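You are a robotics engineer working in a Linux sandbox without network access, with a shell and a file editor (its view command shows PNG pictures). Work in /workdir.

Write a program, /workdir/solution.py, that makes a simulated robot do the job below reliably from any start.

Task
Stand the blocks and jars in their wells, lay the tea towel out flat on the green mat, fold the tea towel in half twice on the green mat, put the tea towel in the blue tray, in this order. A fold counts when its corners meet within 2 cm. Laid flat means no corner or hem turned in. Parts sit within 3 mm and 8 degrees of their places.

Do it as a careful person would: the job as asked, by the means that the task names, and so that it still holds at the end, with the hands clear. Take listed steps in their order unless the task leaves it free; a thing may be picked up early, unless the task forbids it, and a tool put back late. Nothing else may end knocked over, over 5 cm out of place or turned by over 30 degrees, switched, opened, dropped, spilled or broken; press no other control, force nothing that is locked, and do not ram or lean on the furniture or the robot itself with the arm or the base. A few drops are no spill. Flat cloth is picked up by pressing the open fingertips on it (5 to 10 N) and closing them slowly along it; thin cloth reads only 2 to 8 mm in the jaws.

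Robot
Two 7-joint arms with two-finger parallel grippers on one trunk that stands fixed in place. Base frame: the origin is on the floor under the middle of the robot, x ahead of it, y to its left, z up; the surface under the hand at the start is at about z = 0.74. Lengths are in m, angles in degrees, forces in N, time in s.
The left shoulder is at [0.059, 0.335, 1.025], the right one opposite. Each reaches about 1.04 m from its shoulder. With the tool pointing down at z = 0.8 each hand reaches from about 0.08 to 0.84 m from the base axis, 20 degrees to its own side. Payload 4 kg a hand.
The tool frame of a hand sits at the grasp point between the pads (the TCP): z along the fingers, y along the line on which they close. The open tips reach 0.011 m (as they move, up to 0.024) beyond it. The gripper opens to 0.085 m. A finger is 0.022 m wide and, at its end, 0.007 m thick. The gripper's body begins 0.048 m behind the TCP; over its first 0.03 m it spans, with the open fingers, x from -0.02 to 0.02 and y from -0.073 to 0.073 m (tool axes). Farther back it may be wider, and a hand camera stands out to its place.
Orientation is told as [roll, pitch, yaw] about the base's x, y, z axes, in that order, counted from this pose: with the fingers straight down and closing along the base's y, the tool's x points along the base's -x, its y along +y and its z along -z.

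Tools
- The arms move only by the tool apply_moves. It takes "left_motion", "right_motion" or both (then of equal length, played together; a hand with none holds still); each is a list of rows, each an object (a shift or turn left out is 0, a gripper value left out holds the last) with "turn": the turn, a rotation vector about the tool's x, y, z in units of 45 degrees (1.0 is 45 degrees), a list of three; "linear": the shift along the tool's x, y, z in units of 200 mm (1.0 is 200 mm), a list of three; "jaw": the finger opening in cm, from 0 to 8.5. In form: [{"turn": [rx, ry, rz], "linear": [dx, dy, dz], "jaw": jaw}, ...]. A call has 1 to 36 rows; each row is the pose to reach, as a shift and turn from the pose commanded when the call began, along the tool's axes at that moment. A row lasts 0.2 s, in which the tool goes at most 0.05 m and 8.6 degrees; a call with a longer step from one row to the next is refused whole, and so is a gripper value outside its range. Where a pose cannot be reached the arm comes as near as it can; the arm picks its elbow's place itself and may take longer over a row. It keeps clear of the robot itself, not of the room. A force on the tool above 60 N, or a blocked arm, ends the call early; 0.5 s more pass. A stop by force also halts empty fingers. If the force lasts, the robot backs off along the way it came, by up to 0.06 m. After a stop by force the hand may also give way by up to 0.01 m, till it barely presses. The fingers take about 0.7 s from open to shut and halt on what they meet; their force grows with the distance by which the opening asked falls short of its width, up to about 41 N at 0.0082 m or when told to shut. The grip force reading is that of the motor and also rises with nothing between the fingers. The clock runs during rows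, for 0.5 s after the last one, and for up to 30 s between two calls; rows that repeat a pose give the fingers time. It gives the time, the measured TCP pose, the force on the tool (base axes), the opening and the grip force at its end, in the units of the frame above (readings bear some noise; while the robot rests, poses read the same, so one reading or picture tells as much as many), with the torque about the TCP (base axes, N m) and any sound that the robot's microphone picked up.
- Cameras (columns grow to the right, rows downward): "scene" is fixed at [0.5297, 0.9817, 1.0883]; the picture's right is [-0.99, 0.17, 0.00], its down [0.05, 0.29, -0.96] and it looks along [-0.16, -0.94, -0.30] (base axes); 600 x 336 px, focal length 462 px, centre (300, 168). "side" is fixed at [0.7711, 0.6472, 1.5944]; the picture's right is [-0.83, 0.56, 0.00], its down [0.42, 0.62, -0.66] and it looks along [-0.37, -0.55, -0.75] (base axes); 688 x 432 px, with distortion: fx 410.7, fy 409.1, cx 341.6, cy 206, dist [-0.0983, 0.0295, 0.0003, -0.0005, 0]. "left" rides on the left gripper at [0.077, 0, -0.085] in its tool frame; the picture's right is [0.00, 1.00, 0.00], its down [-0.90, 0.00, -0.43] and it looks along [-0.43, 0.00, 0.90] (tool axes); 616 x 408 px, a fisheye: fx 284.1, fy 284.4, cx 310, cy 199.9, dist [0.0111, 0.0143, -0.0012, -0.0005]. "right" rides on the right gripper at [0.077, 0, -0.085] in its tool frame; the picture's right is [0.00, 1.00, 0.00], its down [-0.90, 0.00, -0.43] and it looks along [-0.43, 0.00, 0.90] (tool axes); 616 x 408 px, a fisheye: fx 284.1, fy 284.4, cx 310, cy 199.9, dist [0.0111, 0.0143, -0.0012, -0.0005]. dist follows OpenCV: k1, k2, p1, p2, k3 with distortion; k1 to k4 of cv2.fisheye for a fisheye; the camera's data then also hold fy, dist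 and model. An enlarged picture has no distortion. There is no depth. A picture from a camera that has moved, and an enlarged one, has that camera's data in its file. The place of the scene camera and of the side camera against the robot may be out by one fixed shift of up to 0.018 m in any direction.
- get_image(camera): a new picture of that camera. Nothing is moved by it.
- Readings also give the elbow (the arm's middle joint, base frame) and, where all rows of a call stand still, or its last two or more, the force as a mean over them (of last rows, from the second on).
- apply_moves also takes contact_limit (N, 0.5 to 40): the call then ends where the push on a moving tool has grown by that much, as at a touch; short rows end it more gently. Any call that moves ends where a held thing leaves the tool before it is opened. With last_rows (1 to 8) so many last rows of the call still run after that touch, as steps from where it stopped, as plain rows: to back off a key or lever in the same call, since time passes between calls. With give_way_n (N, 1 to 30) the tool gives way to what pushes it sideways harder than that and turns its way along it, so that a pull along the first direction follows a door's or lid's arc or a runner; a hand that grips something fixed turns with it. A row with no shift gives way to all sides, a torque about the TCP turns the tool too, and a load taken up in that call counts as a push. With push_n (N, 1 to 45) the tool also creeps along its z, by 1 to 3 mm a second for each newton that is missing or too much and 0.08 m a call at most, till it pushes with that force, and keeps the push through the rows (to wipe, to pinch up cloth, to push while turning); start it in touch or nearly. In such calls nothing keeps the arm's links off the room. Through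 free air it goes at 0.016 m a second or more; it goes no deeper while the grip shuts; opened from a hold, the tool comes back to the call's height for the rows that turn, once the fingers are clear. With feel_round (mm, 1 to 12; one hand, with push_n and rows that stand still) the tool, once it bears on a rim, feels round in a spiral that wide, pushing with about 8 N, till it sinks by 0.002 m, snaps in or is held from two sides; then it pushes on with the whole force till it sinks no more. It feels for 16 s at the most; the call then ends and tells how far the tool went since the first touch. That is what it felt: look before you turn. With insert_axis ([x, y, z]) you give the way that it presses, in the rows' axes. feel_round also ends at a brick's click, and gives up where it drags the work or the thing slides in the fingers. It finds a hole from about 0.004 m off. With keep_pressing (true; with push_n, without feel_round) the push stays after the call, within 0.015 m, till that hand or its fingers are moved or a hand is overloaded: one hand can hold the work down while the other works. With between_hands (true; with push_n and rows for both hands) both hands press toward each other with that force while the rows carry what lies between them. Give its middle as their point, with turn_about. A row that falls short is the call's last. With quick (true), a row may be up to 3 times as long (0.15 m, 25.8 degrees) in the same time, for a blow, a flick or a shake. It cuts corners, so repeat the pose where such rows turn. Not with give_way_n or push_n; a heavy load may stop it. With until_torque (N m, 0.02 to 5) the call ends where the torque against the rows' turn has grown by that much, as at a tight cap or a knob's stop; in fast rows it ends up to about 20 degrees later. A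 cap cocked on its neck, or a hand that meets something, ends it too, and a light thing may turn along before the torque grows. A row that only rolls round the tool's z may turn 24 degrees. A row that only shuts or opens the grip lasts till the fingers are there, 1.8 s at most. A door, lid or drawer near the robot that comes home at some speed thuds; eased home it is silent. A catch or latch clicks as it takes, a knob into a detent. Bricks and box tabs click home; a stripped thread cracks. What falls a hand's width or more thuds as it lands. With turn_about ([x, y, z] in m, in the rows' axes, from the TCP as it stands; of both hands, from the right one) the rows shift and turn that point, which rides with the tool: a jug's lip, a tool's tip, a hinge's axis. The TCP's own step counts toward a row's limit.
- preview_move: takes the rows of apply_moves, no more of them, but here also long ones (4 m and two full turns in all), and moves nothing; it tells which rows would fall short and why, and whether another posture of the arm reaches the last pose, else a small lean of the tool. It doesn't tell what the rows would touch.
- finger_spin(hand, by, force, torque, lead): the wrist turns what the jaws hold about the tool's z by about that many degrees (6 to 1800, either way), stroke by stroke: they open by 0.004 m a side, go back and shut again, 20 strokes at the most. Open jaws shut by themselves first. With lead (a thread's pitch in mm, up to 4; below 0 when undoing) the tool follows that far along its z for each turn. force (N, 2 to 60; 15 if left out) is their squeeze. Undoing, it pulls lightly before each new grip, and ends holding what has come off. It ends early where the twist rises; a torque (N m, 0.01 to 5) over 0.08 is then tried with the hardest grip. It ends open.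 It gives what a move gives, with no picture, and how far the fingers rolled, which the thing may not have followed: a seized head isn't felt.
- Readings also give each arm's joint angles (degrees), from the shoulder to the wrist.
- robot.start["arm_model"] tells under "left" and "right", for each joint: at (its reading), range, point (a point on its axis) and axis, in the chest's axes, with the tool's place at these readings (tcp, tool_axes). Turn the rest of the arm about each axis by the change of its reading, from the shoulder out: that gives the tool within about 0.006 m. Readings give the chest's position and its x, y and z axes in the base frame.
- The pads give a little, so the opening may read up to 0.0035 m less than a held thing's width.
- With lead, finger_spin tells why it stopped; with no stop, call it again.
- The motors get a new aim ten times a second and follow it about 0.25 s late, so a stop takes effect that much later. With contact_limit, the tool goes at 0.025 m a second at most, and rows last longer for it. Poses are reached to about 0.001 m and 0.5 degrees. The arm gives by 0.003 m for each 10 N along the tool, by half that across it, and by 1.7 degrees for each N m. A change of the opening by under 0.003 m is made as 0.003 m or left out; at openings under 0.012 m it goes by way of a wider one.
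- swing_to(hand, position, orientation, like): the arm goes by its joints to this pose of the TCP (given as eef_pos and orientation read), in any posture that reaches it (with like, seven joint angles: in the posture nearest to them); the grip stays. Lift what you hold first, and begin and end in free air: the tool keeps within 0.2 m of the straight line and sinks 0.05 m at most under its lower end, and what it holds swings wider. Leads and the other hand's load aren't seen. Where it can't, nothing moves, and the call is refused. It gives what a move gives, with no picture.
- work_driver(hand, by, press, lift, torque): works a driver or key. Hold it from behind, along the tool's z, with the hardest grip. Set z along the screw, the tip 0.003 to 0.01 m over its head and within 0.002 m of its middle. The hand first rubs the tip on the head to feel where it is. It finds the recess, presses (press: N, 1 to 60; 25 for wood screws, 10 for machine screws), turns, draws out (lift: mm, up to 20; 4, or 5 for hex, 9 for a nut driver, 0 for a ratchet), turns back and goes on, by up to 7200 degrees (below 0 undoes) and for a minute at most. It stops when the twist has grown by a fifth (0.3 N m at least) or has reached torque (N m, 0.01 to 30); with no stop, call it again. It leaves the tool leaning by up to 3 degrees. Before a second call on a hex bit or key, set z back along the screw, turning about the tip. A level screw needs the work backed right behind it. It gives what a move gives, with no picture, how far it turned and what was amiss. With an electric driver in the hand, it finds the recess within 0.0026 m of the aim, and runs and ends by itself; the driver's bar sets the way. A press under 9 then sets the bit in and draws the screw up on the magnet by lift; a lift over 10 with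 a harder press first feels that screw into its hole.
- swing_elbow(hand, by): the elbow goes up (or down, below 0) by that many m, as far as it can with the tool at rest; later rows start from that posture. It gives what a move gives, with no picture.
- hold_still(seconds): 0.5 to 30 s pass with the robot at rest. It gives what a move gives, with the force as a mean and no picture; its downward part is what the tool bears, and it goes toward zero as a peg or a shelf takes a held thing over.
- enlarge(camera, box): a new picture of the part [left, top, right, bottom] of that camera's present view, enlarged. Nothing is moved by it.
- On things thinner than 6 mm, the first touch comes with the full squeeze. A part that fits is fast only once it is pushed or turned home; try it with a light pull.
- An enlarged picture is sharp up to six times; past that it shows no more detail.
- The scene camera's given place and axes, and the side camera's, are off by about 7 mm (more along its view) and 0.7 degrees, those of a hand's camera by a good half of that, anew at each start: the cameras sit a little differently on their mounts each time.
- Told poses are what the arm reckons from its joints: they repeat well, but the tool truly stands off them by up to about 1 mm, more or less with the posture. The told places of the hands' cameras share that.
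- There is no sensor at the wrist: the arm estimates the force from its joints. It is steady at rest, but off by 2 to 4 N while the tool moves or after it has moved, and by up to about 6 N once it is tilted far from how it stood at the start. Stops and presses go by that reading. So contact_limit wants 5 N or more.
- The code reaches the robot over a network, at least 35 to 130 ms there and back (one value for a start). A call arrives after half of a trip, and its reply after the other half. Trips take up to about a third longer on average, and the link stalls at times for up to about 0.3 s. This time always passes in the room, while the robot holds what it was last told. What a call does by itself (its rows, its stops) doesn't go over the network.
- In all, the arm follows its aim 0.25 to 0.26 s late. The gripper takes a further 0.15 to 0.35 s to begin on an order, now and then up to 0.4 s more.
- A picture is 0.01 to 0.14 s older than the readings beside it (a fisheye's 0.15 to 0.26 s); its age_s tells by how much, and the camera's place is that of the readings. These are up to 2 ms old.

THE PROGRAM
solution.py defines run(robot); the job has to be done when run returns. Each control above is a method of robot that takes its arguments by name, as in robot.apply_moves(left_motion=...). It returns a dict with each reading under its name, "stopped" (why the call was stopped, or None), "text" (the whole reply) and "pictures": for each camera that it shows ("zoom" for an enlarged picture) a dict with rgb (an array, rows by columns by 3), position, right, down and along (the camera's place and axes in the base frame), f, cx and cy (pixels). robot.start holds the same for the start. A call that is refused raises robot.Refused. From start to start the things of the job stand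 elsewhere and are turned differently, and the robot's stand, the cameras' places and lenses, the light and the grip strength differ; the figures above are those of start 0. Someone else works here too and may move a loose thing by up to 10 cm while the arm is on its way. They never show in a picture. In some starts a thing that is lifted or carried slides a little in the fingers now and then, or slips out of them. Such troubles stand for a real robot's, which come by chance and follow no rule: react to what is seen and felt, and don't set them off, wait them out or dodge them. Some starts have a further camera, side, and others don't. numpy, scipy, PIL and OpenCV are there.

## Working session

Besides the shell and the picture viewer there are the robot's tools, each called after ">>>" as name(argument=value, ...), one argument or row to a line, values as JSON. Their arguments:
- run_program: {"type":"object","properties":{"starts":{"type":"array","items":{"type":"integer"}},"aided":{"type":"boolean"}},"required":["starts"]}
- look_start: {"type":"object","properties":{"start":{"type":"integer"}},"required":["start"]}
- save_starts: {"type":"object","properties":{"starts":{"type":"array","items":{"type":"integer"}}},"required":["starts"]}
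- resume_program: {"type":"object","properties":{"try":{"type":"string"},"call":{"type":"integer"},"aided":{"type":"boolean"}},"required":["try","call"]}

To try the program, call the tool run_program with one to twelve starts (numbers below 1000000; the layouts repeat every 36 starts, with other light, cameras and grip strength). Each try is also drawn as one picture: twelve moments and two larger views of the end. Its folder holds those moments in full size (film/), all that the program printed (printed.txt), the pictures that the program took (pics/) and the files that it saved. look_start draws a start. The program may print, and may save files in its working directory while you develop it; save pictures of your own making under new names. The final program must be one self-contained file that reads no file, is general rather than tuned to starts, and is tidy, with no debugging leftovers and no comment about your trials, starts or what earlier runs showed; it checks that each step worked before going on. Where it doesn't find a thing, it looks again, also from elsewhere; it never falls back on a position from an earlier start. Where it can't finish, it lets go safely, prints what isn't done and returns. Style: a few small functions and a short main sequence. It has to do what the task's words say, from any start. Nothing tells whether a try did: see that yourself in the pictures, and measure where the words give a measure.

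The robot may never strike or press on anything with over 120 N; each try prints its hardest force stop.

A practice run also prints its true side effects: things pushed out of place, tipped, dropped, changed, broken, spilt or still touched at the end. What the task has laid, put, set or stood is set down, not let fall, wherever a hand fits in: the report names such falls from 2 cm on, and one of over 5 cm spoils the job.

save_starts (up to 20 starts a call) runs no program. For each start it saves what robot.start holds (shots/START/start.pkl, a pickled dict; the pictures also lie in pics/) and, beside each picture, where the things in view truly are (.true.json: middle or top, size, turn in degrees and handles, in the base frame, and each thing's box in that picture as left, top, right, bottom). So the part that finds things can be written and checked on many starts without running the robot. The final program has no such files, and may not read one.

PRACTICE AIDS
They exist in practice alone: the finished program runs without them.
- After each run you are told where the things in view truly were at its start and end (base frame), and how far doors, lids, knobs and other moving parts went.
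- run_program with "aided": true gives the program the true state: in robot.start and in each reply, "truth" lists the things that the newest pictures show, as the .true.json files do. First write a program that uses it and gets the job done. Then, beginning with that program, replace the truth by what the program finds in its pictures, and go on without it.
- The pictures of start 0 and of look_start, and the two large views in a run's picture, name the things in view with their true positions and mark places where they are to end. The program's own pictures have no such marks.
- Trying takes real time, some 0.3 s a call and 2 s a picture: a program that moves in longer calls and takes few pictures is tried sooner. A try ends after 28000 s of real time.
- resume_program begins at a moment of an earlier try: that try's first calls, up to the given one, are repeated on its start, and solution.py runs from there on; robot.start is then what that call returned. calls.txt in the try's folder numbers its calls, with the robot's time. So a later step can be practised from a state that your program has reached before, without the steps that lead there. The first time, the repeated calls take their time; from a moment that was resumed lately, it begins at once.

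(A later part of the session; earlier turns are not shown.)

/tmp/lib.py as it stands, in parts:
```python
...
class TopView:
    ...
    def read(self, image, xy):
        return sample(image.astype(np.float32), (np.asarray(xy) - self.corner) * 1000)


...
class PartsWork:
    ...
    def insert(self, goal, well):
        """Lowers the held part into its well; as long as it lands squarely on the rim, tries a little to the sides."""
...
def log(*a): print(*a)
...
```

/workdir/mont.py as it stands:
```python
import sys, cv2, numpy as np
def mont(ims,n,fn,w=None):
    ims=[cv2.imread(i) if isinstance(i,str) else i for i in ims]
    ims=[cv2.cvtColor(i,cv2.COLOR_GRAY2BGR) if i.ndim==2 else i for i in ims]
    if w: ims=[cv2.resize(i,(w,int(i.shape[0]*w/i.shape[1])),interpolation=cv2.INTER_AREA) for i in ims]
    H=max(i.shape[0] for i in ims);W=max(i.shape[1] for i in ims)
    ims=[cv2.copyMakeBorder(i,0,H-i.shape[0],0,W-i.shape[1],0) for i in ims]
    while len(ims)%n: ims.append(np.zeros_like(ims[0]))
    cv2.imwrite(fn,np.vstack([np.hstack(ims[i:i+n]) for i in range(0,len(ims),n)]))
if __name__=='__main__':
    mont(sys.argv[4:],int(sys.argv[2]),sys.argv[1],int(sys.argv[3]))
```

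View /workdir/v/m.png

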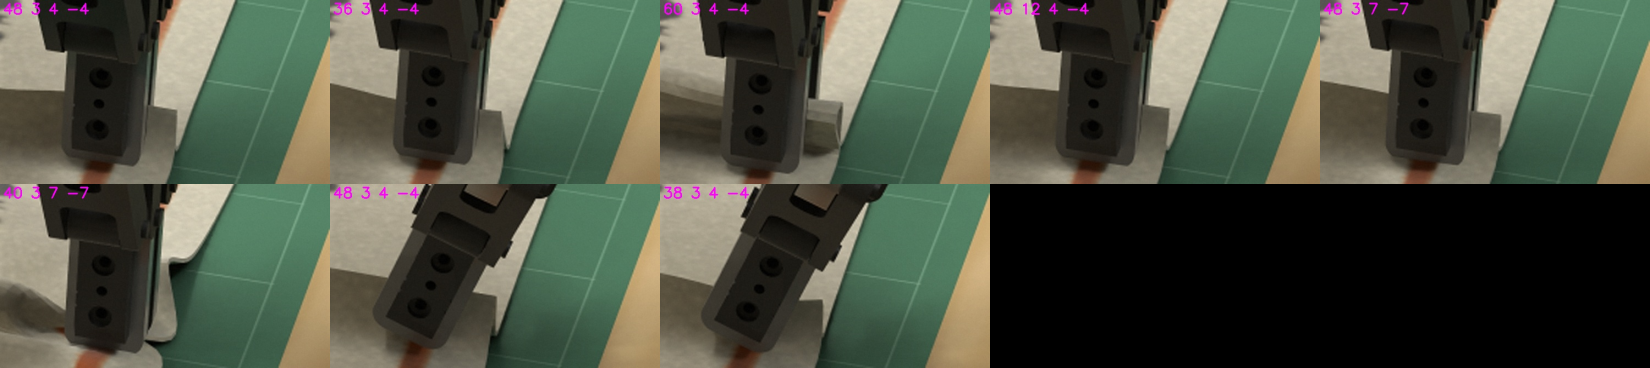

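```bash
cd /workdir; cat > /tmp/f1pic.py <<'E'
import cv2,glob,re,sys,numpy as np
sys.path.insert(0,'/workdir')
from mont import mont
ims=[]
for a in sys.argv[1:]:
    r,s,k=a.split(':'); d=glob.glob('/workdir/runs/%s_start%s'%(r,s))[0]; L=open(d+'/log.txt').read().split('\n')
    i=[i for i,l in enumerate(L) if l=='== FLAT'][int(k)]
    n0=[l for l in L[:i] if l.startswith('SEE')][-1].split()[1]; n1=[l for l in L[i:] if l.startswith('SEE')][0].split()[1]
    for n,w in ((n0,250),(n1,140)):
        im=cv2.imread(d+'/t%03d.jpg'%int(n)); I=im.astype(int); m=(I[...,0]-I[...,1]>40)&(I[...,2]-I[...,1]>40); ys,xs=np.nonzero(m)
        cy,cx=(ys.min()+ys.max())//2,(xs.min()+xs.max())//2
        im=cv2.copyMakeBorder(im,300,300,300,300,0)[cy+300-185:cy+300+185,cx+300-w:cx+300+w].copy(); cv2.putText(im,a,(2,14),0,0.5,(0,0,0),2); ims.append(im)
mont([np.hstack(ims[i:i+2]) for i in range(0,len(ims),2)],2,'/workdir/v/m.png')
E
python3 /tmp/f1pic.py 073:146:0 073:173:0 073:201:0 073:157:0 073:184:1 073:202:1 065:175:0 065:168:0; grep -A16 -m1 "== FLAT" runs/073_start173/log.txt | cut -c1-215 | sed 's/ e\[[^]]*\]//g'
```

```text
== FLAT
# 290 swing_to 3s 653.3 l [0.6922 0.1143 0.8999] [-0.1 17.5 178.8] F[0.1 2.4 2.3] w0.0853 g0  
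# 291 mv 1s 654.4 l [0.6929 0.1139 0.8248] [-0.1 17.5 178.8] F[-1.4 1.0 1.5] w0.0484 g0  
# 292 swing_to 5s 659.1 r [0.4065 0.1203 0.8996] [0.0 17.4 178.5] F[1.4 0.6 1.5] w0.0397 g0  
# 293 mv 1s 660.5 r [0.4063 0.1203 0.8239] [0.1 17.8 179.0] F[-0.3 0.4 0.6] w0.0477 g0  
# 294 mv 2s 661.5 l [0.6928 0.1143 0.7741] [0.0 17.8 178.4] F[0.8 2.7 1.7] w0.0484 g0 | r [0.4061 0.1208 0.7749] [0.0 17.3 179.0] F[0.3 0.7 1.4] w0.0477 g0  
# 295 mv 3s 662.8 l [0.6929 0.1138 0.7646] [0.0 17.5 178.9] F[-1.7 1.7 4.7] w0.0484 g0 | r [0.4068 0.1208 0.7645] [0.2 17.7 178.5] F[0.7 0.9 4.2] w0.0480 g0  
# 296 mv 14s 666.2 l [0.6928 0.1138 0.7676] [0.6 17.7 179.1] F[-1.1 0.1 5.5] w0.0019 g23 | r [0.4076 0.1212 0.7676] [-0.1 17.8 178.3] F[2.1 2.1 7.5] w0.0025 g23  
# 297 mv 14s 668.7 l [0.6932 0.1124 1.0146] [0.4 17.5 179.1] F[-0.5 -0.6 1.3] w0.0019 g22 | r [0.4073 0.1197 1.014] [-0.1 17.8 178.5] F[-0.3 0.9 -1.1] w0.0025 g23  
# 298 mv 6s 670.1 l [0.6856 0.1857 0.9798] [0.3 17.4 -179.5] F[0.5 0.3 0.2] w0.0019 g23 | r [0.399 0.187 0.9797] [0.3 17.5 -180.0] F[0.4 0.5 0.9] w0.0025 g23  
# 299 hold_still 3s 671.2   
# 300 mv 23s 675.9 l [0.6852 -0.1144 0.7724] [0.9 17.7 -179.3] F[-0.3 1.1 1.4] w0.0019 g23 | r [0.3997 -0.114 0.7717] [0.4 17.5 -180.0] F[-0.5 1.1 1.2] w0.0025 g23  
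# 301 mv 5s 677.5 l [0.685 -0.1143 0.7721] [1.0 17.7 -179.3] F[-0.7 0.4 1.5] w0.0347 g0 | r [0.3997 -0.114 0.7716] [0.5 17.4 -180.0] F[-0.3 1.1 0.4] w0.0357 g0  
# 302 mv 2s 678.8 l [0.6857 -0.1148 0.832] [1.0 17.7 -179.3] F[-0.4 1.9 0.9] w0.0347 g0 | r [0.3989 -0.1141 0.8319] [0.5 17.4 -180.0] F[0.4 0.7 0.3] w0.0357 g0  
# 303 mv 1s 679.8 r [0.3985 -0.1142 0.8998] [0.4 17.4 180.0] F[0.9 1.8 0.0] w0.0357 g0  
# 304 swing_to 3s 683.8 r [0.4495 -0.3998 0.9702] [0.3 0.0 179.7] F[-0.4 -0.5 0.5] w0.0357 g0  
# 305 mv 1s 684.8 l [0.6853 -0.1151 0.9001] [0.9 17.6 -179.4] F[-1.1 1.8 1.2] w0.0347 g0  
```

View /workdir/v/m.png

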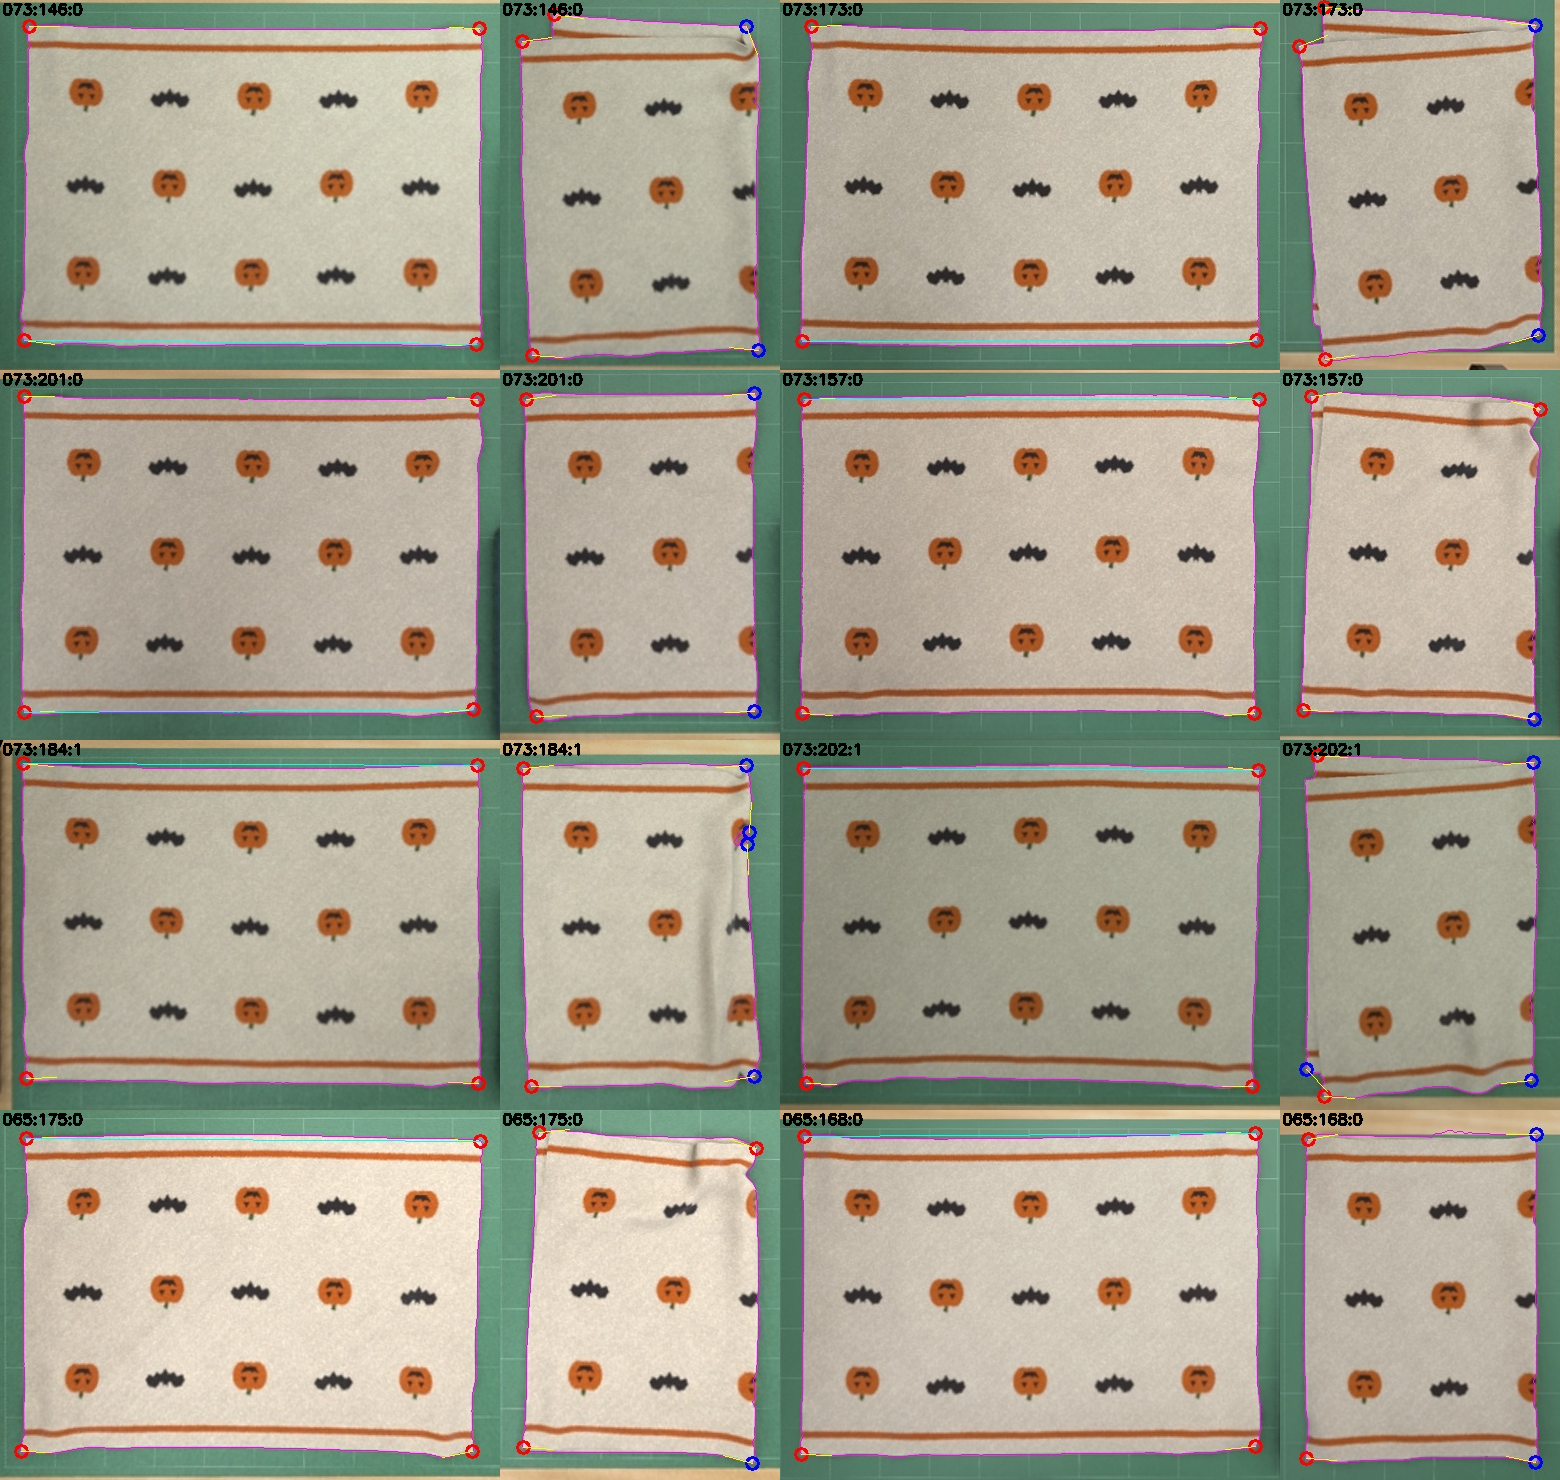

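```bash
cd /workdir; ls; wc -l src/*.py; cat bx.sh; cat src/main.py
```

```text
build.sh
bx.sh
dg.sh
last.sh
lib.sh
mirror.sh
mm.sh
mont.py
pics
rl.sh
rows.py
runs
sh.sh
shots
sm.py
solution.py
src
src_053
src_071
start0
tl.sh
v
   246 src/core.py
    99 src/dev.py
   107 src/dev0.py
    14 src/e1.py
     6 src/e10.py
     8 src/e11.py
    30 src/e12.py
    36 src/e13.py
    12 src/e14.py
    42 src/e15.py
     7 src/e16.py
    23 src/e17.py
    28 src/e2.py
    43 src/e3.py
     8 src/e4.py
    17 src/e5.py
    10 src/e6.py
    14 src/e7.py
    32 src/e8.py
    13 src/e9.py
    19 src/main.py
    32 src/off.py
   291 src/parts.py
   332 src/seeing.py
   724 src/towel.py
   257 src/vision.py
    20 src/x.py
    99 src/xlib.py
  2569 total
cd /workdir; cat src/{core,vision,seeing,parts,towel,dev,xlib,$1}.py > solution.py; python3 /tmp/names.py solution.py | head -1


# ---------------------------------------------------------------- the job

def run(robot):
    arms, to_do = Arms(robot), {"the blocks and jars": "not begun", "the tea towel": "not begun"}
    try:
        eyes, mat = set_up_eyes(arms)
        for job, do in zip(list(to_do), (lambda: PartsWork(arms, eyes[HAND], mat).fill_wells(), lambda: TowelWork(arms, eyes, mat).finish())):
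            try:
                do()
                del to_do[job]
            except Trouble as trouble:
                to_do[job] = trouble
        for hand in HANDS:
            park(arms, hand)
    except Trouble as trouble:
        print(f"Stopped: {trouble}.")
    print("\n".join(f"Not done: {job} ({reason})." for job, reason in to_do.items()) or "The job is done.")
```

```bash
cd /workdir; cat src/towel.py
```

```text
# ---------------------------------------------------------------- seeing the towel

TOWEL_LONG, TOWEL_SHORT = 0.456, 0.316
ONCE_FOLDED, TWICE_FOLDED = (TOWEL_LONG / 2, TOWEL_SHORT), (TOWEL_LONG / 2, TOWEL_SHORT / 2)
STRIPE_INSET = 0.019
TRAY_SIZE, TRAY_FLOOR, TRAY_TOP = np.array([0.215, 0.28]), 0.744, 0.77
PRINT_PITCH = np.array([0.0845, 0.088])


@dataclass
class Tip:
    """A point of the towel's outline. At a true corner `hem` runs along the striped hem and `side` down the other."""
    place: np.ndarray
    hem: np.ndarray
    side: np.ndarray
    likeness: float

    @property
    def is_corner(self):
        return self.likeness > 0.75


@dataclass
class Hem:
    """A long hem of the spread towel: its left and right ends, the spot where most cloth is missing, and how much."""
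    ends: tuple
    worst: np.ndarray
    fault: float

    @property
    def middle(self):
        return (self.ends[0].place + self.ends[1].place) / 2

    @property
    def length(self):
        return np.linalg.norm(self.ends[0].place - self.ends[1].place)

    @property
    def outward(self):
        return -unit(self.ends[0].side + self.ends[1].side)


def cloth_colours(rgb, view):
    """Which of a view's colours are the towel's orange, and which its pale ground; glare on the table is paler too."""
    red, blue = tints(rgb)
    glare = rgb[..., 1] > 250 * view.gain[1]
    return (red > 0.75) & (blue < -0.1), (red > 0.22) & (blue > 0.06 * glare) & (rgb[..., 1] > 10)


class Towel:
    """The towel as seen from above."""

    def __init__(self, view, mat, spot, z=TABLE_Z + 0.002):
        self.top = top = TopView(view, spot + 0.06 * mat.ahead, (0.68, 0.80), z)
        rgb, local = cv2.GaussianBlur(top.rgb, (0, 0), 0.8), mat.local(top.xy)
        on_table = top.clear & (local[..., 0] > -MAT_SIZE[0] / 2 - 0.02) & (local[..., 1] < MAT_SIZE[1] / 2 + 0.008)
        self.orange, pale = (colour & on_table for colour in cloth_colours(rgb, view))
        self.mask = ndimage.binary_fill_holes(largest(opened(~opened(~(pale | self.orange), 5), 5)))
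        self.area = self.mask.sum() * 1e-6
        if self.area < 0.006:
            raise Trouble("the towel is not in view")
        self.orange &= self.mask
        self.dark = self.mask & (rgb[..., 1] < 0.5 * np.median(rgb[self.mask, 1]))
        self.rim = top.place(outline(self.mask))
        self.middle = top.xy[self.mask].mean(0)
        self.is_cut_off = ndimage.binary_dilation(self.mask, iterations=6)[~top.clear].any()
        self.motifs = self.find_motifs()
        self.tips = list(self.find_tips(22, 125))
        self.tips += [tip for tip in self.find_tips(50, 120)
                      if all(np.linalg.norm(tip.place - other.place) > 0.035 for other in self.tips)]
        self.corners = [tip for tip in self.tips if tip.is_corner]

    def find_tips(self, arm, widest):
        """The points at which the outline, taken `arm` millimetres to either side, makes an angle under `widest`."""
        run = np.concatenate([[0], np.cumsum(np.linalg.norm(np.diff(self.rim, axis=0), axis=1))])
        rim = np.column_stack([np.interp(np.arange(0, run[-1], 0.001), run, self.rim[:, k]) for k in (0, 1)])
        rim = ndimage.gaussian_filter1d(rim, 1.0, axis=0, mode="wrap")
        on, back = (np.roll(rim, -steps, axis=0) - rim for steps in (arm, -arm))
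        angle = np.degrees(np.arctan2(on[:, 1] * back[:, 0] - on[:, 0] * back[:, 1], (on * back).sum(1))) % 360
        for i in np.flatnonzero((angle == ndimage.minimum_filter1d(angle, 35, mode="wrap")) & (angle < widest)):
            sides = [unit(rim[(i + (arm + 8) * way) % len(rim)] - rim[(i + (arm - 16) * way) % len(rim)]) for way in (1, -1)]
            options = [Tip(rim[i], hem, side, self.corner_likeness(rim[i], hem, side))
                       for hem, side in (sides, sides[::-1])]
            yield max(options, key=lambda tip: tip.likeness)

    def corner_likeness(self, place, hem, side):
        """Near 1 for a right angle with the stripe along `hem`; more if the print is in its place, less if too near."""
        def orange(along, inward):
            return self.top.read(self.orange, place + along[:, None, None] * hem + inward[:, None] * side)
        along = np.linspace(0.005, 0.035, 11)
        stripe = orange(along, STRIPE_INSET + np.linspace(-0.004, 0.004, 9)).max(1).mean()
        stray = orange(along, np.array([0.006, 0.033])).mean()
        pumpkin = orange(np.linspace(0.05, 0.075, 6), np.linspace(0.06, 0.085, 6)).mean()
        too_near = orange(np.linspace(0.004, 0.026, 6), np.linspace(0.055, 0.085, 6)).mean()
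        return stripe - stray - 2 * max(abs(hem @ side) - 0.25, 0) + 0.3 * min(pumpkin, 0.5) - min(3 * too_near, 0.5)

    def find_motifs(self):
        """The middles of the printed pumpkins and bats."""
        labels, _ = ndimage.label(ndimage.binary_fill_holes(self.orange | self.dark))
        spots = [self.top.xy[box][labels[box] == i + 1] for i, box in enumerate(ndimage.find_objects(labels))]
        return np.array([spot.mean(0) for spot in spots if len(spot) > 120 and np.ptp(spot, axis=0).max() < 0.05
                         and np.linalg.eigvalsh(np.cov(spot.T))[0] > 0.0026 ** 2]).reshape(-1, 2)

    def frame(self):
        """The middle of the smallest rectangle round the towel and the direction of its side nearest to y."""
        middle, _, angle = cv2.minAreaRect(np.float32(self.rim * 1000))
        return np.array(middle) / 1000, direction(wrap(angle, 90) + 90)

    def nearest(self, point):
        """The point of the outline that is nearest to the given one."""
        return self.rim[np.argmin(np.linalg.norm(self.rim - point, axis=1))]

    def edge(self, start, way):
        """Where the cloth ends, going from a point on it."""
        line = start + np.arange(0, 0.5, 0.0005)[:, None] * way
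        return line[np.argmax(self.top.read(self.mask, line) < 0.5)]

    def stripe_along(self, corner, end):
        """The share of the way from a corner to the other end of its hem on which the stripe shows."""
        inward = left_of(unit(end - corner.place))
        inward *= np.sign(inward @ corner.side)
        band = np.linspace(corner.place, end, 40)[:, None] + np.linspace(-0.02, 0.05, 36)[:, None] * inward
        return self.top.read(self.orange, band).max(1).mean()

    def long_hem(self, tips):
        """The two ends of a striped hem that lies on top, one of them a true corner; None if there is none."""
        found = []
        for corner, tip in product(tips, repeat=2):
            length, way = np.linalg.norm(tip.place - corner.place), unit(tip.place - corner.place)
            if corner.is_corner and 0.34 < length < TOWEL_LONG + 0.03 and way @ corner.hem > 0.88:
                inward = left_of(way) * np.sign(left_of(way) @ corner.side)
                if not (tip.is_corner and tip.hem @ way < -0.8 and tip.side @ inward > 0):
                    tip = Tip(tip.place, -way, inward, 0.0)
                stripe = self.stripe_along(corner, tip.place)
                if stripe > 0.75 and (tip.is_corner or length > 0.38):
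                    found.append((stripe + 0.5 * tip.is_corner + 3 * min(length, 0.45), corner, tip))
        return max(found, key=lambda entry: entry[0])[1:] if found else None

    def ear(self, held, outward):
        """On the towel laid double along its diagonal, the corner whose long hem runs on top to the held one."""
        tips = [tip for tip in self.tips if 0.3 < np.linalg.norm(held - tip.place) < 0.48 and (tip.place - held) @ outward > 0.06
                and tip.likeness > 0.5 and tip.hem @ unit(held - tip.place) > 0.8
                and self.stripe_along(tip, tip.place + 0.75 * (held - tip.place)) > 0.7]
        return max(tips, key=lambda tip: tip.likeness, default=None)

    def is_folded_to(self, size, slack):
        """Whether the outline is a full rectangle of about that size, so that no layer sticks out or is turned in."""
        box = cv2.minAreaRect(np.float32(self.rim * 1000))
        excess = np.sort(box[1]) / 1000 - np.sort(size)
        gaps = [np.linalg.norm(self.nearest(corner) - corner) for corner in cv2.boxPoints(box) / 1000]
        log('shape', excess * 1000, np.array(gaps).round(3) * 1000, self.area / np.prod(size))
        return np.abs(excess).max() < slack + 0.007 and max(gaps) < slack and (size == ONCE_FOLDED or self.corner_gap() < 0.017)

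    def corner_gap(self):
        """On the twice folded towel, how far the top layer's corner, found by its print, lies back from the outline's."""
        line = self.frame()[1]
        if not len(self.motifs):
            return np.inf
        outward, pumpkin = left_of(line), self.motifs[np.argmax(self.motifs @ (line + left_of(line) / 2))]
        scan = pumpkin + 0.04 * line + np.arange(0, 0.09, 0.001)[:, None] * outward
        stripe = scan[np.argmax(self.top.read(self.orange, scan) > 0.5)] + 0.002 * outward
        own = np.array([pumpkin @ line + TOWEL_LONG / 2 - 2 * PRINT_PITCH[0], stripe @ outward + STRIPE_INSET])
        rim = self.rim @ np.column_stack([line, outward])
        distances = np.linalg.norm(rim - own, axis=1)
        gap = rim[distances < max(0.03, distances.min() + 0.02)].max(0) - own
        log('gap', gap * 1000)
        return np.linalg.norm(gap)

    def spread_hems(self):
        """The near and the far hem, judged by where the print says they should be; none unless all the print shows."""
        if len(self.motifs) != 15:
            return []
        lengthwise = self.frame()[1]
        columns = self.motifs[np.argsort(self.motifs @ lengthwise)].reshape(5, 3, 2)
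        seen = np.concatenate([column[np.argsort(-column @ left_of(lengthwise))] for column in columns])
        own = np.array(list(product(range(-2, 3), range(-1, 2)))) * PRINT_PITCH
        steps = [np.linalg.norm(np.diff(seen.reshape(5, 3, 2), axis=k), axis=2) - PRINT_PITCH[k] for k in (0, 1)]
        in_order = max(np.abs(step).max() for step in steps) < 0.02
        return [self.hem_by_print(own, seen, row) for row in (-1, 1)] if in_order else []

    def hem_by_print(self, own, seen, row):
        def edge_point(spot):
            """Where a spot of the towel's edge should lie, going by the motifs near it, and the towel's axes there."""
            weights = np.exp(-np.linalg.norm(own - spot, axis=1, keepdims=True) / 0.06)
            fit = np.linalg.lstsq(weights * np.insert(own - spot, 2, 1, axis=1), weights * seen)[0]
            nearest = np.argmin(np.linalg.norm(own - spot, axis=1))
            axes = np.array([unit(fit[0]), unit(fit[1])])
            return seen[nearest] + (spot - own[nearest]) @ axes, axes

        def missing(point):
            return np.linalg.norm(self.nearest(point) - point) * (self.top.read(self.mask, point[None])[0] < 0.5)

        half = np.array([TOWEL_LONG, row * TOWEL_SHORT]) / 2
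        spots = [half * (share, 1) for share in np.linspace(-1, 1, 11)] + [half * (end, share) for end in (1, -1) for share in (0, 0.5)]
        ends = []
        for end in (1, -1):
            corner, axes = edge_point(half * (end, 1))
            inward = -end * axes[0], -row * axes[1]
            ends.append(Tip(self.nearest(corner - 0.02 * sum(inward)), *inward, 1.0))
        worst = max((edge_point(spot)[0] for spot in spots), key=missing)
        return Hem(tuple(ends), worst, missing(worst))


def is_tray_blue(rgb):
    red, blue = tints(rgb)
    return (blue > 0.27) & (red < 0.25) & (rgb[..., 2] > 50)


def tray_in(view, spot):
    """The tray, if the view shows its far rim from end to end."""
    top = TopView(view, spot, (0.7, 0.7), TRAY_TOP)
    points = top.xy[largest(opened(is_tray_blue(cv2.GaussianBlur(top.rgb, (0, 0), 1.0)), 5))]
    if len(points) < 3000:
        return None
    square = Frame(np.zeros(2), wrap(cv2.minAreaRect(np.float32(points) * 1000)[2], 90))
    ahead, left = square.local(points).T
    tray = Frame(square.place(ahead.max() - TRAY_SIZE[0] / 2, (left.min() + left.max()) / 2), square.turn)
    log('TRAY', tray.middle, tray.turn, np.ptp(ahead), np.ptp(left))
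    return tray if abs(np.ptp(left) - TRAY_SIZE[1]) < 0.02 else None


def tray_shift(view, tray):
    """How far the tray has moved, from a view in which cloth and fingers hide much of it."""
    top = TopView(view, tray.middle, (0.56, 0.56), TRAY_TOP)
    rgb, shifts = cv2.GaussianBlur(top.rgb, (0, 0), 1.0), top.xy - tray.middle
    bare = (tints(rgb)[1] < 0.1) & ~np.any(cloth_colours(rgb, view), axis=0)
    evidence = top.clear * (np.float32(is_tray_blue(rgb)) - bare)
    covered = cv2.filter2D(evidence, -1, np.float32((np.abs(tray.local(top.xy)) < TRAY_SIZE / 2).all(2)), borderType=cv2.BORDER_CONSTANT)
    shift = shifts.reshape(-1, 2)[np.argmax(covered - 25000 * np.linalg.norm(shifts, axis=2))]
    dbg_tray(top, evidence, tray, shift)
    return shift


# ---------------------------------------------------------------- handling the towel

TOUCH_Z = 0.762
PINCH, DEEP_PINCH = 0.048, 0.056
EDGE_INSET, EDGE_GAP = {"left": 0.06, "right": 0.018}, 0.005
OPENING = (0.15, 0.3, 0.55, 0.8, 1, 1)
ARC = ((0.155, 0.09), (0.11, 0.11), (0.065, 0.095), (0.022, 0.052), (0.009, 0.035), (0, 0.015))


@dataclass
class Pinch:
    """Fingers set down `width` apart about `middle`; while they close along `way` the hand shifts and tilts."""
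    middle: np.ndarray
    way: np.ndarray
    yaw: float = -180.0
    shift: np.ndarray = field(default_factory=lambda: np.zeros(2))
    width: float = PINCH
    hem: np.ndarray = None
    lean: np.ndarray = field(default_factory=lambda: np.zeros(2))
    tilt: float = 0.0
    level: float = TABLE_Z


def edge_pinch(edge, inward, yaw, width):
    """One finger pins the layers while the other, set on the mat beside their edge, pushes them all up against it."""
    return Pinch(edge + (width / 2 - EDGE_GAP) * inward, inward, yaw, inward * width / 2, width, lean=2.3 * inward, tilt=2.0)


def pinches_on_far_edge(towel):
    middle, line = towel.frame()
    outward = -left_of(line)
    ends = {hand: towel.edge(towel.edge(middle, outward) - 0.03 * outward, SIDE[hand] * line) for hand in HANDS}
    return {hand: edge_pinch(towel.edge(ends[hand] - EDGE_INSET[hand] * SIDE[hand] * line, outward), -outward, yaw, PINCH)
            for hand, yaw in zip(HANDS, (-90, -270))}


def stroke(middle, outward, yaw, layers):
    """One finger pins the cloth while the other sweeps away from it, over whatever is turned back."""
    return Pinch(middle, outward, yaw, -0.007 * outward, 0.014, lean=2 * outward, level=TABLE_Z + 0.002 * layers)


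def corner_pinch(tip):
    """One finger pins the hem while the other sweeps the corner up against it."""
    middle = tip.place + (PINCH / 2 + 0.006) * tip.hem + 0.011 * tip.side
    return Pinch(middle, tip.hem, shift=tip.hem * PINCH / 2, hem=tip.hem)


def tip_pinch(place, inward):
    return Pinch(place + (PINCH / 2 + 0.006) * inward, inward, hem=inward)


class TowelWork:
    def __init__(self, arms, eyes, mat):
        self.arms, self.eyes, self.mat = arms, eyes, mat
< truncated lines 290-460 >
....1 * side, hand, corner_pinch(tip), side, True))
            hand = "left" if self.bed.local(tip.place)[1] > 0 else "right"
            merit = np.linalg.norm(tip.place - towel.middle) + 0.05 * tip.likeness
            holds.append((merit, hand, tip_pinch(tip.place, unit(tip.hem + tip.side)), -1, False))
        return [hold for _, *hold in sorted(holds, key=lambda hold: (not self.can_reach({hold[1]: hold[2]}), -hold[0]))]

    def pull_out(self, hand, pinch, side, is_corner):
        """Draws the towel out between a tip and the end that hangs lowest from it, and lays it down so.

        From a corner that is the diagonal, and if the corner's long hem comes to lie on top, that is taken next."""
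        way = side * self.mat.ahead
        park(self.arms, OTHER[hand])
        self.pinch({hand: pinch})
        self.trail(hand, 0.51 if is_corner else 0.45)
        self.take_tail(OTHER[hand])
        end = self.bed.place(max(0.2, 0.7 - self.mat.middle[0]) if side > 0 else -0.14)
        self.drape(end, way, self.mat.left, 0.25, 0.36, 0.36 if is_corner else 0.28)
        self.release([OTHER[hand]])
        spot = end - 0.16 * way - SIDE[hand] * 0.05 * self.mat.left
        ear = self.look(OTHER[hand], spot).ear(self.arms.pose(hand).pos[:2], -way) if is_corner else None
        if ear:
            self.pinch({OTHER[hand]: corner_pinch(ear)})
            self.lay_out(-way)
        else:
            self.release([hand])

    def lay_out(self, way):
        """Lays the towel on the mat by the long hem that the hands hold, that hem leading along `way`."""
        self.rise(0.08)
        away = way @ self.mat.ahead > 0
        end = self.bed.middle + way * (TOWEL_SHORT / 2 + (0.012 if away else -0.008))
        room = end[0] - 0.21 if away else 0.86 - end[0]
        end = end + way * max(0.41 - room, 0)
        self.drape(end, way, self.mat.left, 0.335, np.clip(room, 0.41, 0.46), 0.29)
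        wipe = [(0, 0), (0, 0), (0.5, 0), (1, 0), *((1, shift) for shift in np.linspace(0, 0.03, 6))]
        self.arms.play({hand: [self.arms.pose(hand).moved(at(SIDE[hand] * self.mat.left * shift, 0), jaw=PINCH * share)
                               for share, shift in wipe] for hand in HANDS}, push_n=4)
        self.rise(0.06)

    def lay_by_hem(self, left, right, turn_over):
        self.pinch({"left": corner_pinch(left), "right": corner_pinch(right)})
        outward = self.mat.ahead * np.sign(left_of(left.place - right.place) @ (left.side + right.side))
        self.lay_out(-outward if turn_over else outward)

    def wipe(self, towel, hem):
        """Sweeps open what is turned in at a hem's worst spot."""
        outward = unit(hem.worst - towel.nearest(hem.worst))
        hand = "left" if self.bed.local(hem.worst)[1] > 0 else "right"
        park(self.arms, OTHER[hand])
        self.sweep({hand: stroke(hem.worst - (2 * hem.fault + 0.024) * outward, outward, -180, 1)}, 5.5)

    def shifts_for(self, hem):
        """How both ends of a hem have to go, sideways and outward, to lie taut in their places on the mat."""
        way = self.mat.ahead * np.sign(hem.outward @ self.mat.ahead)
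        goal = self.bed.middle + way * max(TOWEL_SHORT / 2 - 0.003, *((tip.place - self.bed.middle) @ way + 0.003 for tip in hem.ends))
        return [goal + SIDE[hand] * self.mat.left * (TOWEL_LONG / 2 + 0.003) - tip.place for hand, tip in zip(HANDS, hem.ends)]

    def slide(self, hem):
        """Presses on both ends of a hem and draws it taut and to its place; the rest of the towel follows."""
        self.touch_down({hand: Pinch(tip.place + 0.034 * tip.hem + 0.014 * tip.side, tip.hem, width=0.04)
                         for hand, tip in zip(HANDS, hem.ends)})
        shifts = self.shifts_for(hem)
        rows = min(2 + int(max(map(np.linalg.norm, shifts)) / 0.006), 30)
        self.arms.play({hand: [self.arms.pose(hand).moved(at(shift * share, 0)) for share in (0, 0, *np.linspace(0, 1, rows))]
                        for hand, shift in zip(HANDS, shifts)}, push_n=5)
        self.rise(0.06)

    def is_on_bed(self, hem):
        return hem.length > TOWEL_LONG - 0.01 and all(
            (np.abs(self.mat.local(tip.place)) < MAT_SIZE / 2 - 0.002).all() and abs(self.bed.local(tip.place)[1]) < TOWEL_LONG / 2 + 0.014
            for tip in hem.ends)

    def flatten_step(self, towel, history):
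        """Does what the towel needs next to lie flat on the mat, and names that; None if it lies so."""
        def count(step, since):
            return list(takewhile(lambda done: done not in since, reversed(history))).count(step)

        hems, slides = sorted(towel.spread_hems(), key=lambda hem: hem.fault), count("slide", since=("lay", "pull"))
        fault, mishaps = hems[1].fault if hems else np.inf, count("mishap", since=("slide", "lay", "pull"))
        wipes = count("wipe", since=("lay", "pull"))
        if fault < (0.009 if slides < 3 else 0.012) and all(map(self.is_on_bed, hems)):
            return None
        if 0.012 < fault < 0.03 and slides == 2 and not wipes + mishaps:
            self.wipe(towel, hems[1])
            return "wipe"
        if slides + mishaps - wipes < (5 if fault < 0.012 else 2 if fault < 0.03 else 0):
            self.slide(max(hems, key=lambda hem: hem.fault + max(map(np.linalg.norm, self.shifts_for(hem)))))
            return "slide"
        tips = [tip for tip in towel.tips if self.gap_to_tray(tip.place) > -0.005 and self.mat.local(tip.place)[0] > -0.202]
        ends = hems[0].ends if hems and hems[0].fault < 0.02 else towel.long_hem(tips) or ()
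        ends = sorted(ends, key=lambda tip: -tip.place @ self.mat.left)
        if (ends and towel.area > 0.06 and count("lay", since=("pull",)) < 3 and mishaps < 2
                and self.can_reach(dict(zip(HANDS, map(corner_pinch, ends))))):
            self.lay_by_hem(*ends, turn_over=bool(wipes))
            return "lay"
        holds = self.holds_on(towel, tips)
        self.pull_out(*holds[mishaps // 2 % len(holds)])
        return "pull"

    def flatten(self):
        history = []
        while len(history) < VAR['steps']:
            towel = self.survey()
            try:
                history.append(self.flatten_step(towel, history))
            except Trouble as trouble:
                print(f"Trying again: {trouble}.")
                log('TROUBLE', trouble)
                history.append("mishap")
                self.put_down()
            log('==', history[-1])
            if history[-1] is None:
                return towel
        raise Trouble("the towel does not lie flat")

    def put_down(self):
        """After a mishap, lowers onto the mat whatever cloth the hands still hold, and lets go."""
        poses = {hand: self.arms.pose(hand) for hand in HANDS if 0.0009 < self.arms.width(hand) < 0.015}
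        for hand in HANDS:
            if hand not in poses:
                self.arms.set_jaws({hand: 0.035})
                park(self.arms, hand)
        middle = np.mean([pose.pos for pose in poses.values()] or [np.zeros(3)], axis=0)
        if middle[2] > TOUCH_Z + 0.03:
            path = at(self.bed.place(-0.04), max(middle[2], 0.95)), at(self.bed.place(0.08), TOUCH_Z + 0.015)
            self.arms.move({hand: [reachable(hand, Pose(point + at(pose.pos - middle, 0), pose.yaw)) for point in path]
                            for hand, pose in poses.items()}, step=0.025)
        if poses:
            self.release(poses)

    def check_fold(self, size):
        towel = self.survey()
        dbg_rel(self, 'checked')
        if not towel.is_folded_to(size, 0.013 if size == ONCE_FOLDED else 0.018):
            raise Trouble("the corners of a fold do not meet")
        return towel

    def fold_across(self, towel):
        """Pinches both long hems at their middles, lifts the towel so that it hangs double and lays it down."""
        middle, lengthwise = towel.frame()
        column = towel.motifs[np.argsort(np.abs((towel.motifs - middle) @ lengthwise))[:3]]
        near, centre, far = column[np.argsort(column @ self.mat.ahead)]
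        way, across, pinches = -self.mat.left, unit(far - near), {}
        # On a far mat both hands lean alike, which keeps the near one clear of the far one's arm.
        lean = across * np.degrees(np.arcsin(max(middle[0] - 0.46, 0) / HAND_LENGTH))
        for hand, motif in (("left", far), ("right", near)):
            outward = unit(motif - centre)
            pinches[hand] = Pinch(towel.edge(motif, outward) - 0.015 * outward - VAR['bias'] * way, left_of(across), lean=lean)
        self.pinch(pinches)
        self.rise(0.25)
        crease = max(-TOWEL_LONG / 4 - self.mat.middle[1], 0.02 - MAT_SIZE[1] / 2, self.tray_edge + 0.045)
        self.drape(self.mat.place(np.clip(0.48 - self.mat.middle[0], -0.01, 0.02), crease), way, self.mat.ahead, 0.215, 0.30, lean=lean)
        self.release()
        return self.check_fold(ONCE_FOLDED)

    def shift(self, by):
        self.arms.go({hand: reachable(hand, self.arms.pose(hand).moved(by)) for hand in HANDS}, step=0.012)

    def is_left_behind(self, hand, outward):
        """Whether cloth still lies on the mat where the fingers have just peeled an edge up."""
        below = self.arms.pose(hand).pos[:2]
        spots = [at(below + out * outward + SIDE[hand] * aside * self.mat.left, TABLE_Z)
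                 for out, aside in product(np.linspace(0.038, 0.056, 7), np.linspace(-0.026, 0.004, 11))]
        view = self.eyes[hand].picture(spots[0], 20)
        pixels = view.project(np.array(spots))
        colours = sample(cv2.GaussianBlur(view.rgb, (0, 0), 1.5), pixels[sample(view.clear, pixels) > 0.5])
        dbg_spots(self, view, pixels)
        log('behind', hand, len(colours), np.any(cloth_colours(colours, view), axis=0).sum(), self.arms.width(hand))
        return np.any(cloth_colours(colours, view), axis=0).sum() > 0.3 * max(len(colours), 10)

    def lay_edge(self, outward):
        """Lets the gathered edge spring open, pins it with one finger of each hand and sweeps the other over it."""
        poses = {hand: self.arms.pose(hand) for hand in HANDS}
        dbg_x(self, 'down')
        self.arms.play({hand: [pose.moved(at(outward * VAR['out'] * share, 0), jaw=0.08 * share) for share in OPENING]
                        for hand, pose in poses.items()})
        dbg_x(self, 'open')
        self.rise(0.045)
        dbg_x(self, 'off')
        self.sweep({hand: stroke(pose.pos[:2] + 0.007 * outward, outward, pose.yaw, 4) for hand, pose in poses.items()}, 3.8)
        dbg_x(self, 'ironed')

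    def lift_far_edge(self, towel):
        """Peels up both layers of the far edge, and tries again if one stays behind; gives the towel as it lay."""
        for _ in range(3):
            pinches = pinches_on_far_edge(towel)
            outward = -pinches["right"].way
            self.pinch(pinches, 13)
            dbg_x(self, 'pinched', 0.06)
            self.shift(at(-0.035 * outward, 0.05))
            if not any([self.is_left_behind(hand, outward) for hand in HANDS]):
                return towel
            dbg_x(self, 'missed')
            self.shift(at(0.04 * outward, -0.042))
            self.lay_edge(outward)
            towel = self.check_fold(ONCE_FOLDED)
        raise Trouble("the layers of the towel could not be picked up together")

    def fold_again(self, towel):
        """Takes the far edge of the once folded towel over in an arc and lays it on the near edge."""
        towel = self.lift_far_edge(towel)
        (middle, line), paths = towel.frame(), {}
        near, far = (towel.edge(middle + end * 0.13 * left_of(line), line) for end in (1, -1))
        outward = unit(near - far)
        log('skew', heading(outward) - heading(left_of(line)))
        for hand in HANDS:
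            pose = self.arms.pose(hand)
            # The upper layers creep toward the closed end when the towel is drawn along, so they start a little ahead.
            end = towel.edge(pose.pos[:2], outward) - (PINCH - VAR['over']) * outward + 0.003 * line
            lean = pose.lean - (pose.lean @ outward) * outward
            paths[hand] = [reachable(hand, Pose(at(end - back * outward, TOUCH_Z + height), pose.yaw, lean)) for back, height in ARC]
        self.arms.go(paths, step=0.015)
        self.check_hold(HANDS)
        self.lay_edge(outward)
        return self.check_fold(TWICE_FOLDED)

    def draw_toward_tray(self, stations, yaw):
        """Takes the right hand through stations along the tray, and follows the tray if that has been moved."""
        for _ in range(3):
            self.arms.go({"right": [reachable("right", Pose(at(self.tray.place(0, left), TOUCH_Z + height), yaw))
                                    for left, height in stations]}, step=0.012)
            self.check_hold(["right"])
            shift = tray_shift(self.eyes["right"].picture(self.arms.pose("right").pos, 60), self.tray)
            if np.linalg.norm(shift) < 0.012:
                return
            self.tray, stations = Frame(self.tray.middle + shift, self.tray.turn), stations[-1:]

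    def into_tray(self, towel):
        """Draws the folded towel by its closed end low over the rim into the tray; the corners trail untouched."""
        park(self.arms, "left")
        middle, line = towel.frame()
        self.pinch({"right": edge_pinch(towel.edge(middle + 0.012 * left_of(line), -line), line, -180, DEEP_PINCH)}, 15)
        dbg_x(self, 'T pinched')
        self.rise(0.05, ["right"])
        here = self.arms.pose("right")
        yaw = here.yaw + wrap(heading(self.tray.left) - heading(line))
        self.draw_toward_tray(((self.tray.local(here.pos[:2])[1] - 0.04, 0.075), (0.135, 0.075)), yaw)
        self.draw_toward_tray(((0.10, 0.055), (0.07, 0.025), (-0.069, 0.012)), yaw)
        self.arms.play({"right": [self.arms.pose("right").moved(at(-0.004 * share ** 2 * self.tray.left, 0), jaw=0.07 * share)
                                  for share in OPENING]})
        self.rise(0.06, ["right"])
        dbg_x(self, 'T off')
        self.tray = self.find_tray()
        towel = self.look("right", self.tray.middle, TRAY_FLOOR + 0.008)
        if max(map(self.gap_to_tray, towel.rim)) > 0 or not towel.is_folded_to(TWICE_FOLDED, 0.025):
            raise Trouble("the towel does not lie folded in the tray")

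    def finish(self):
        """Flattens, folds and puts away the towel, and begins again from flat if a later step goes wrong."""
        for attempts_left in range(VAR['tries'])[::-1]:
            try:
                towel = self.flatten()
                log('== FLAT')
                towel = self.fold_across(towel)
                log('== FOLD1')
                towel = self.fold_again(towel)
                log('== FOLD2')
                self.tray = self.find_tray()
                return self.into_tray(towel)
            except Trouble as trouble:
                log('TROUBLE', trouble)
                self.put_down()
                if not attempts_left:
                    raise
                print(f"Trying again: {trouble}.")
```

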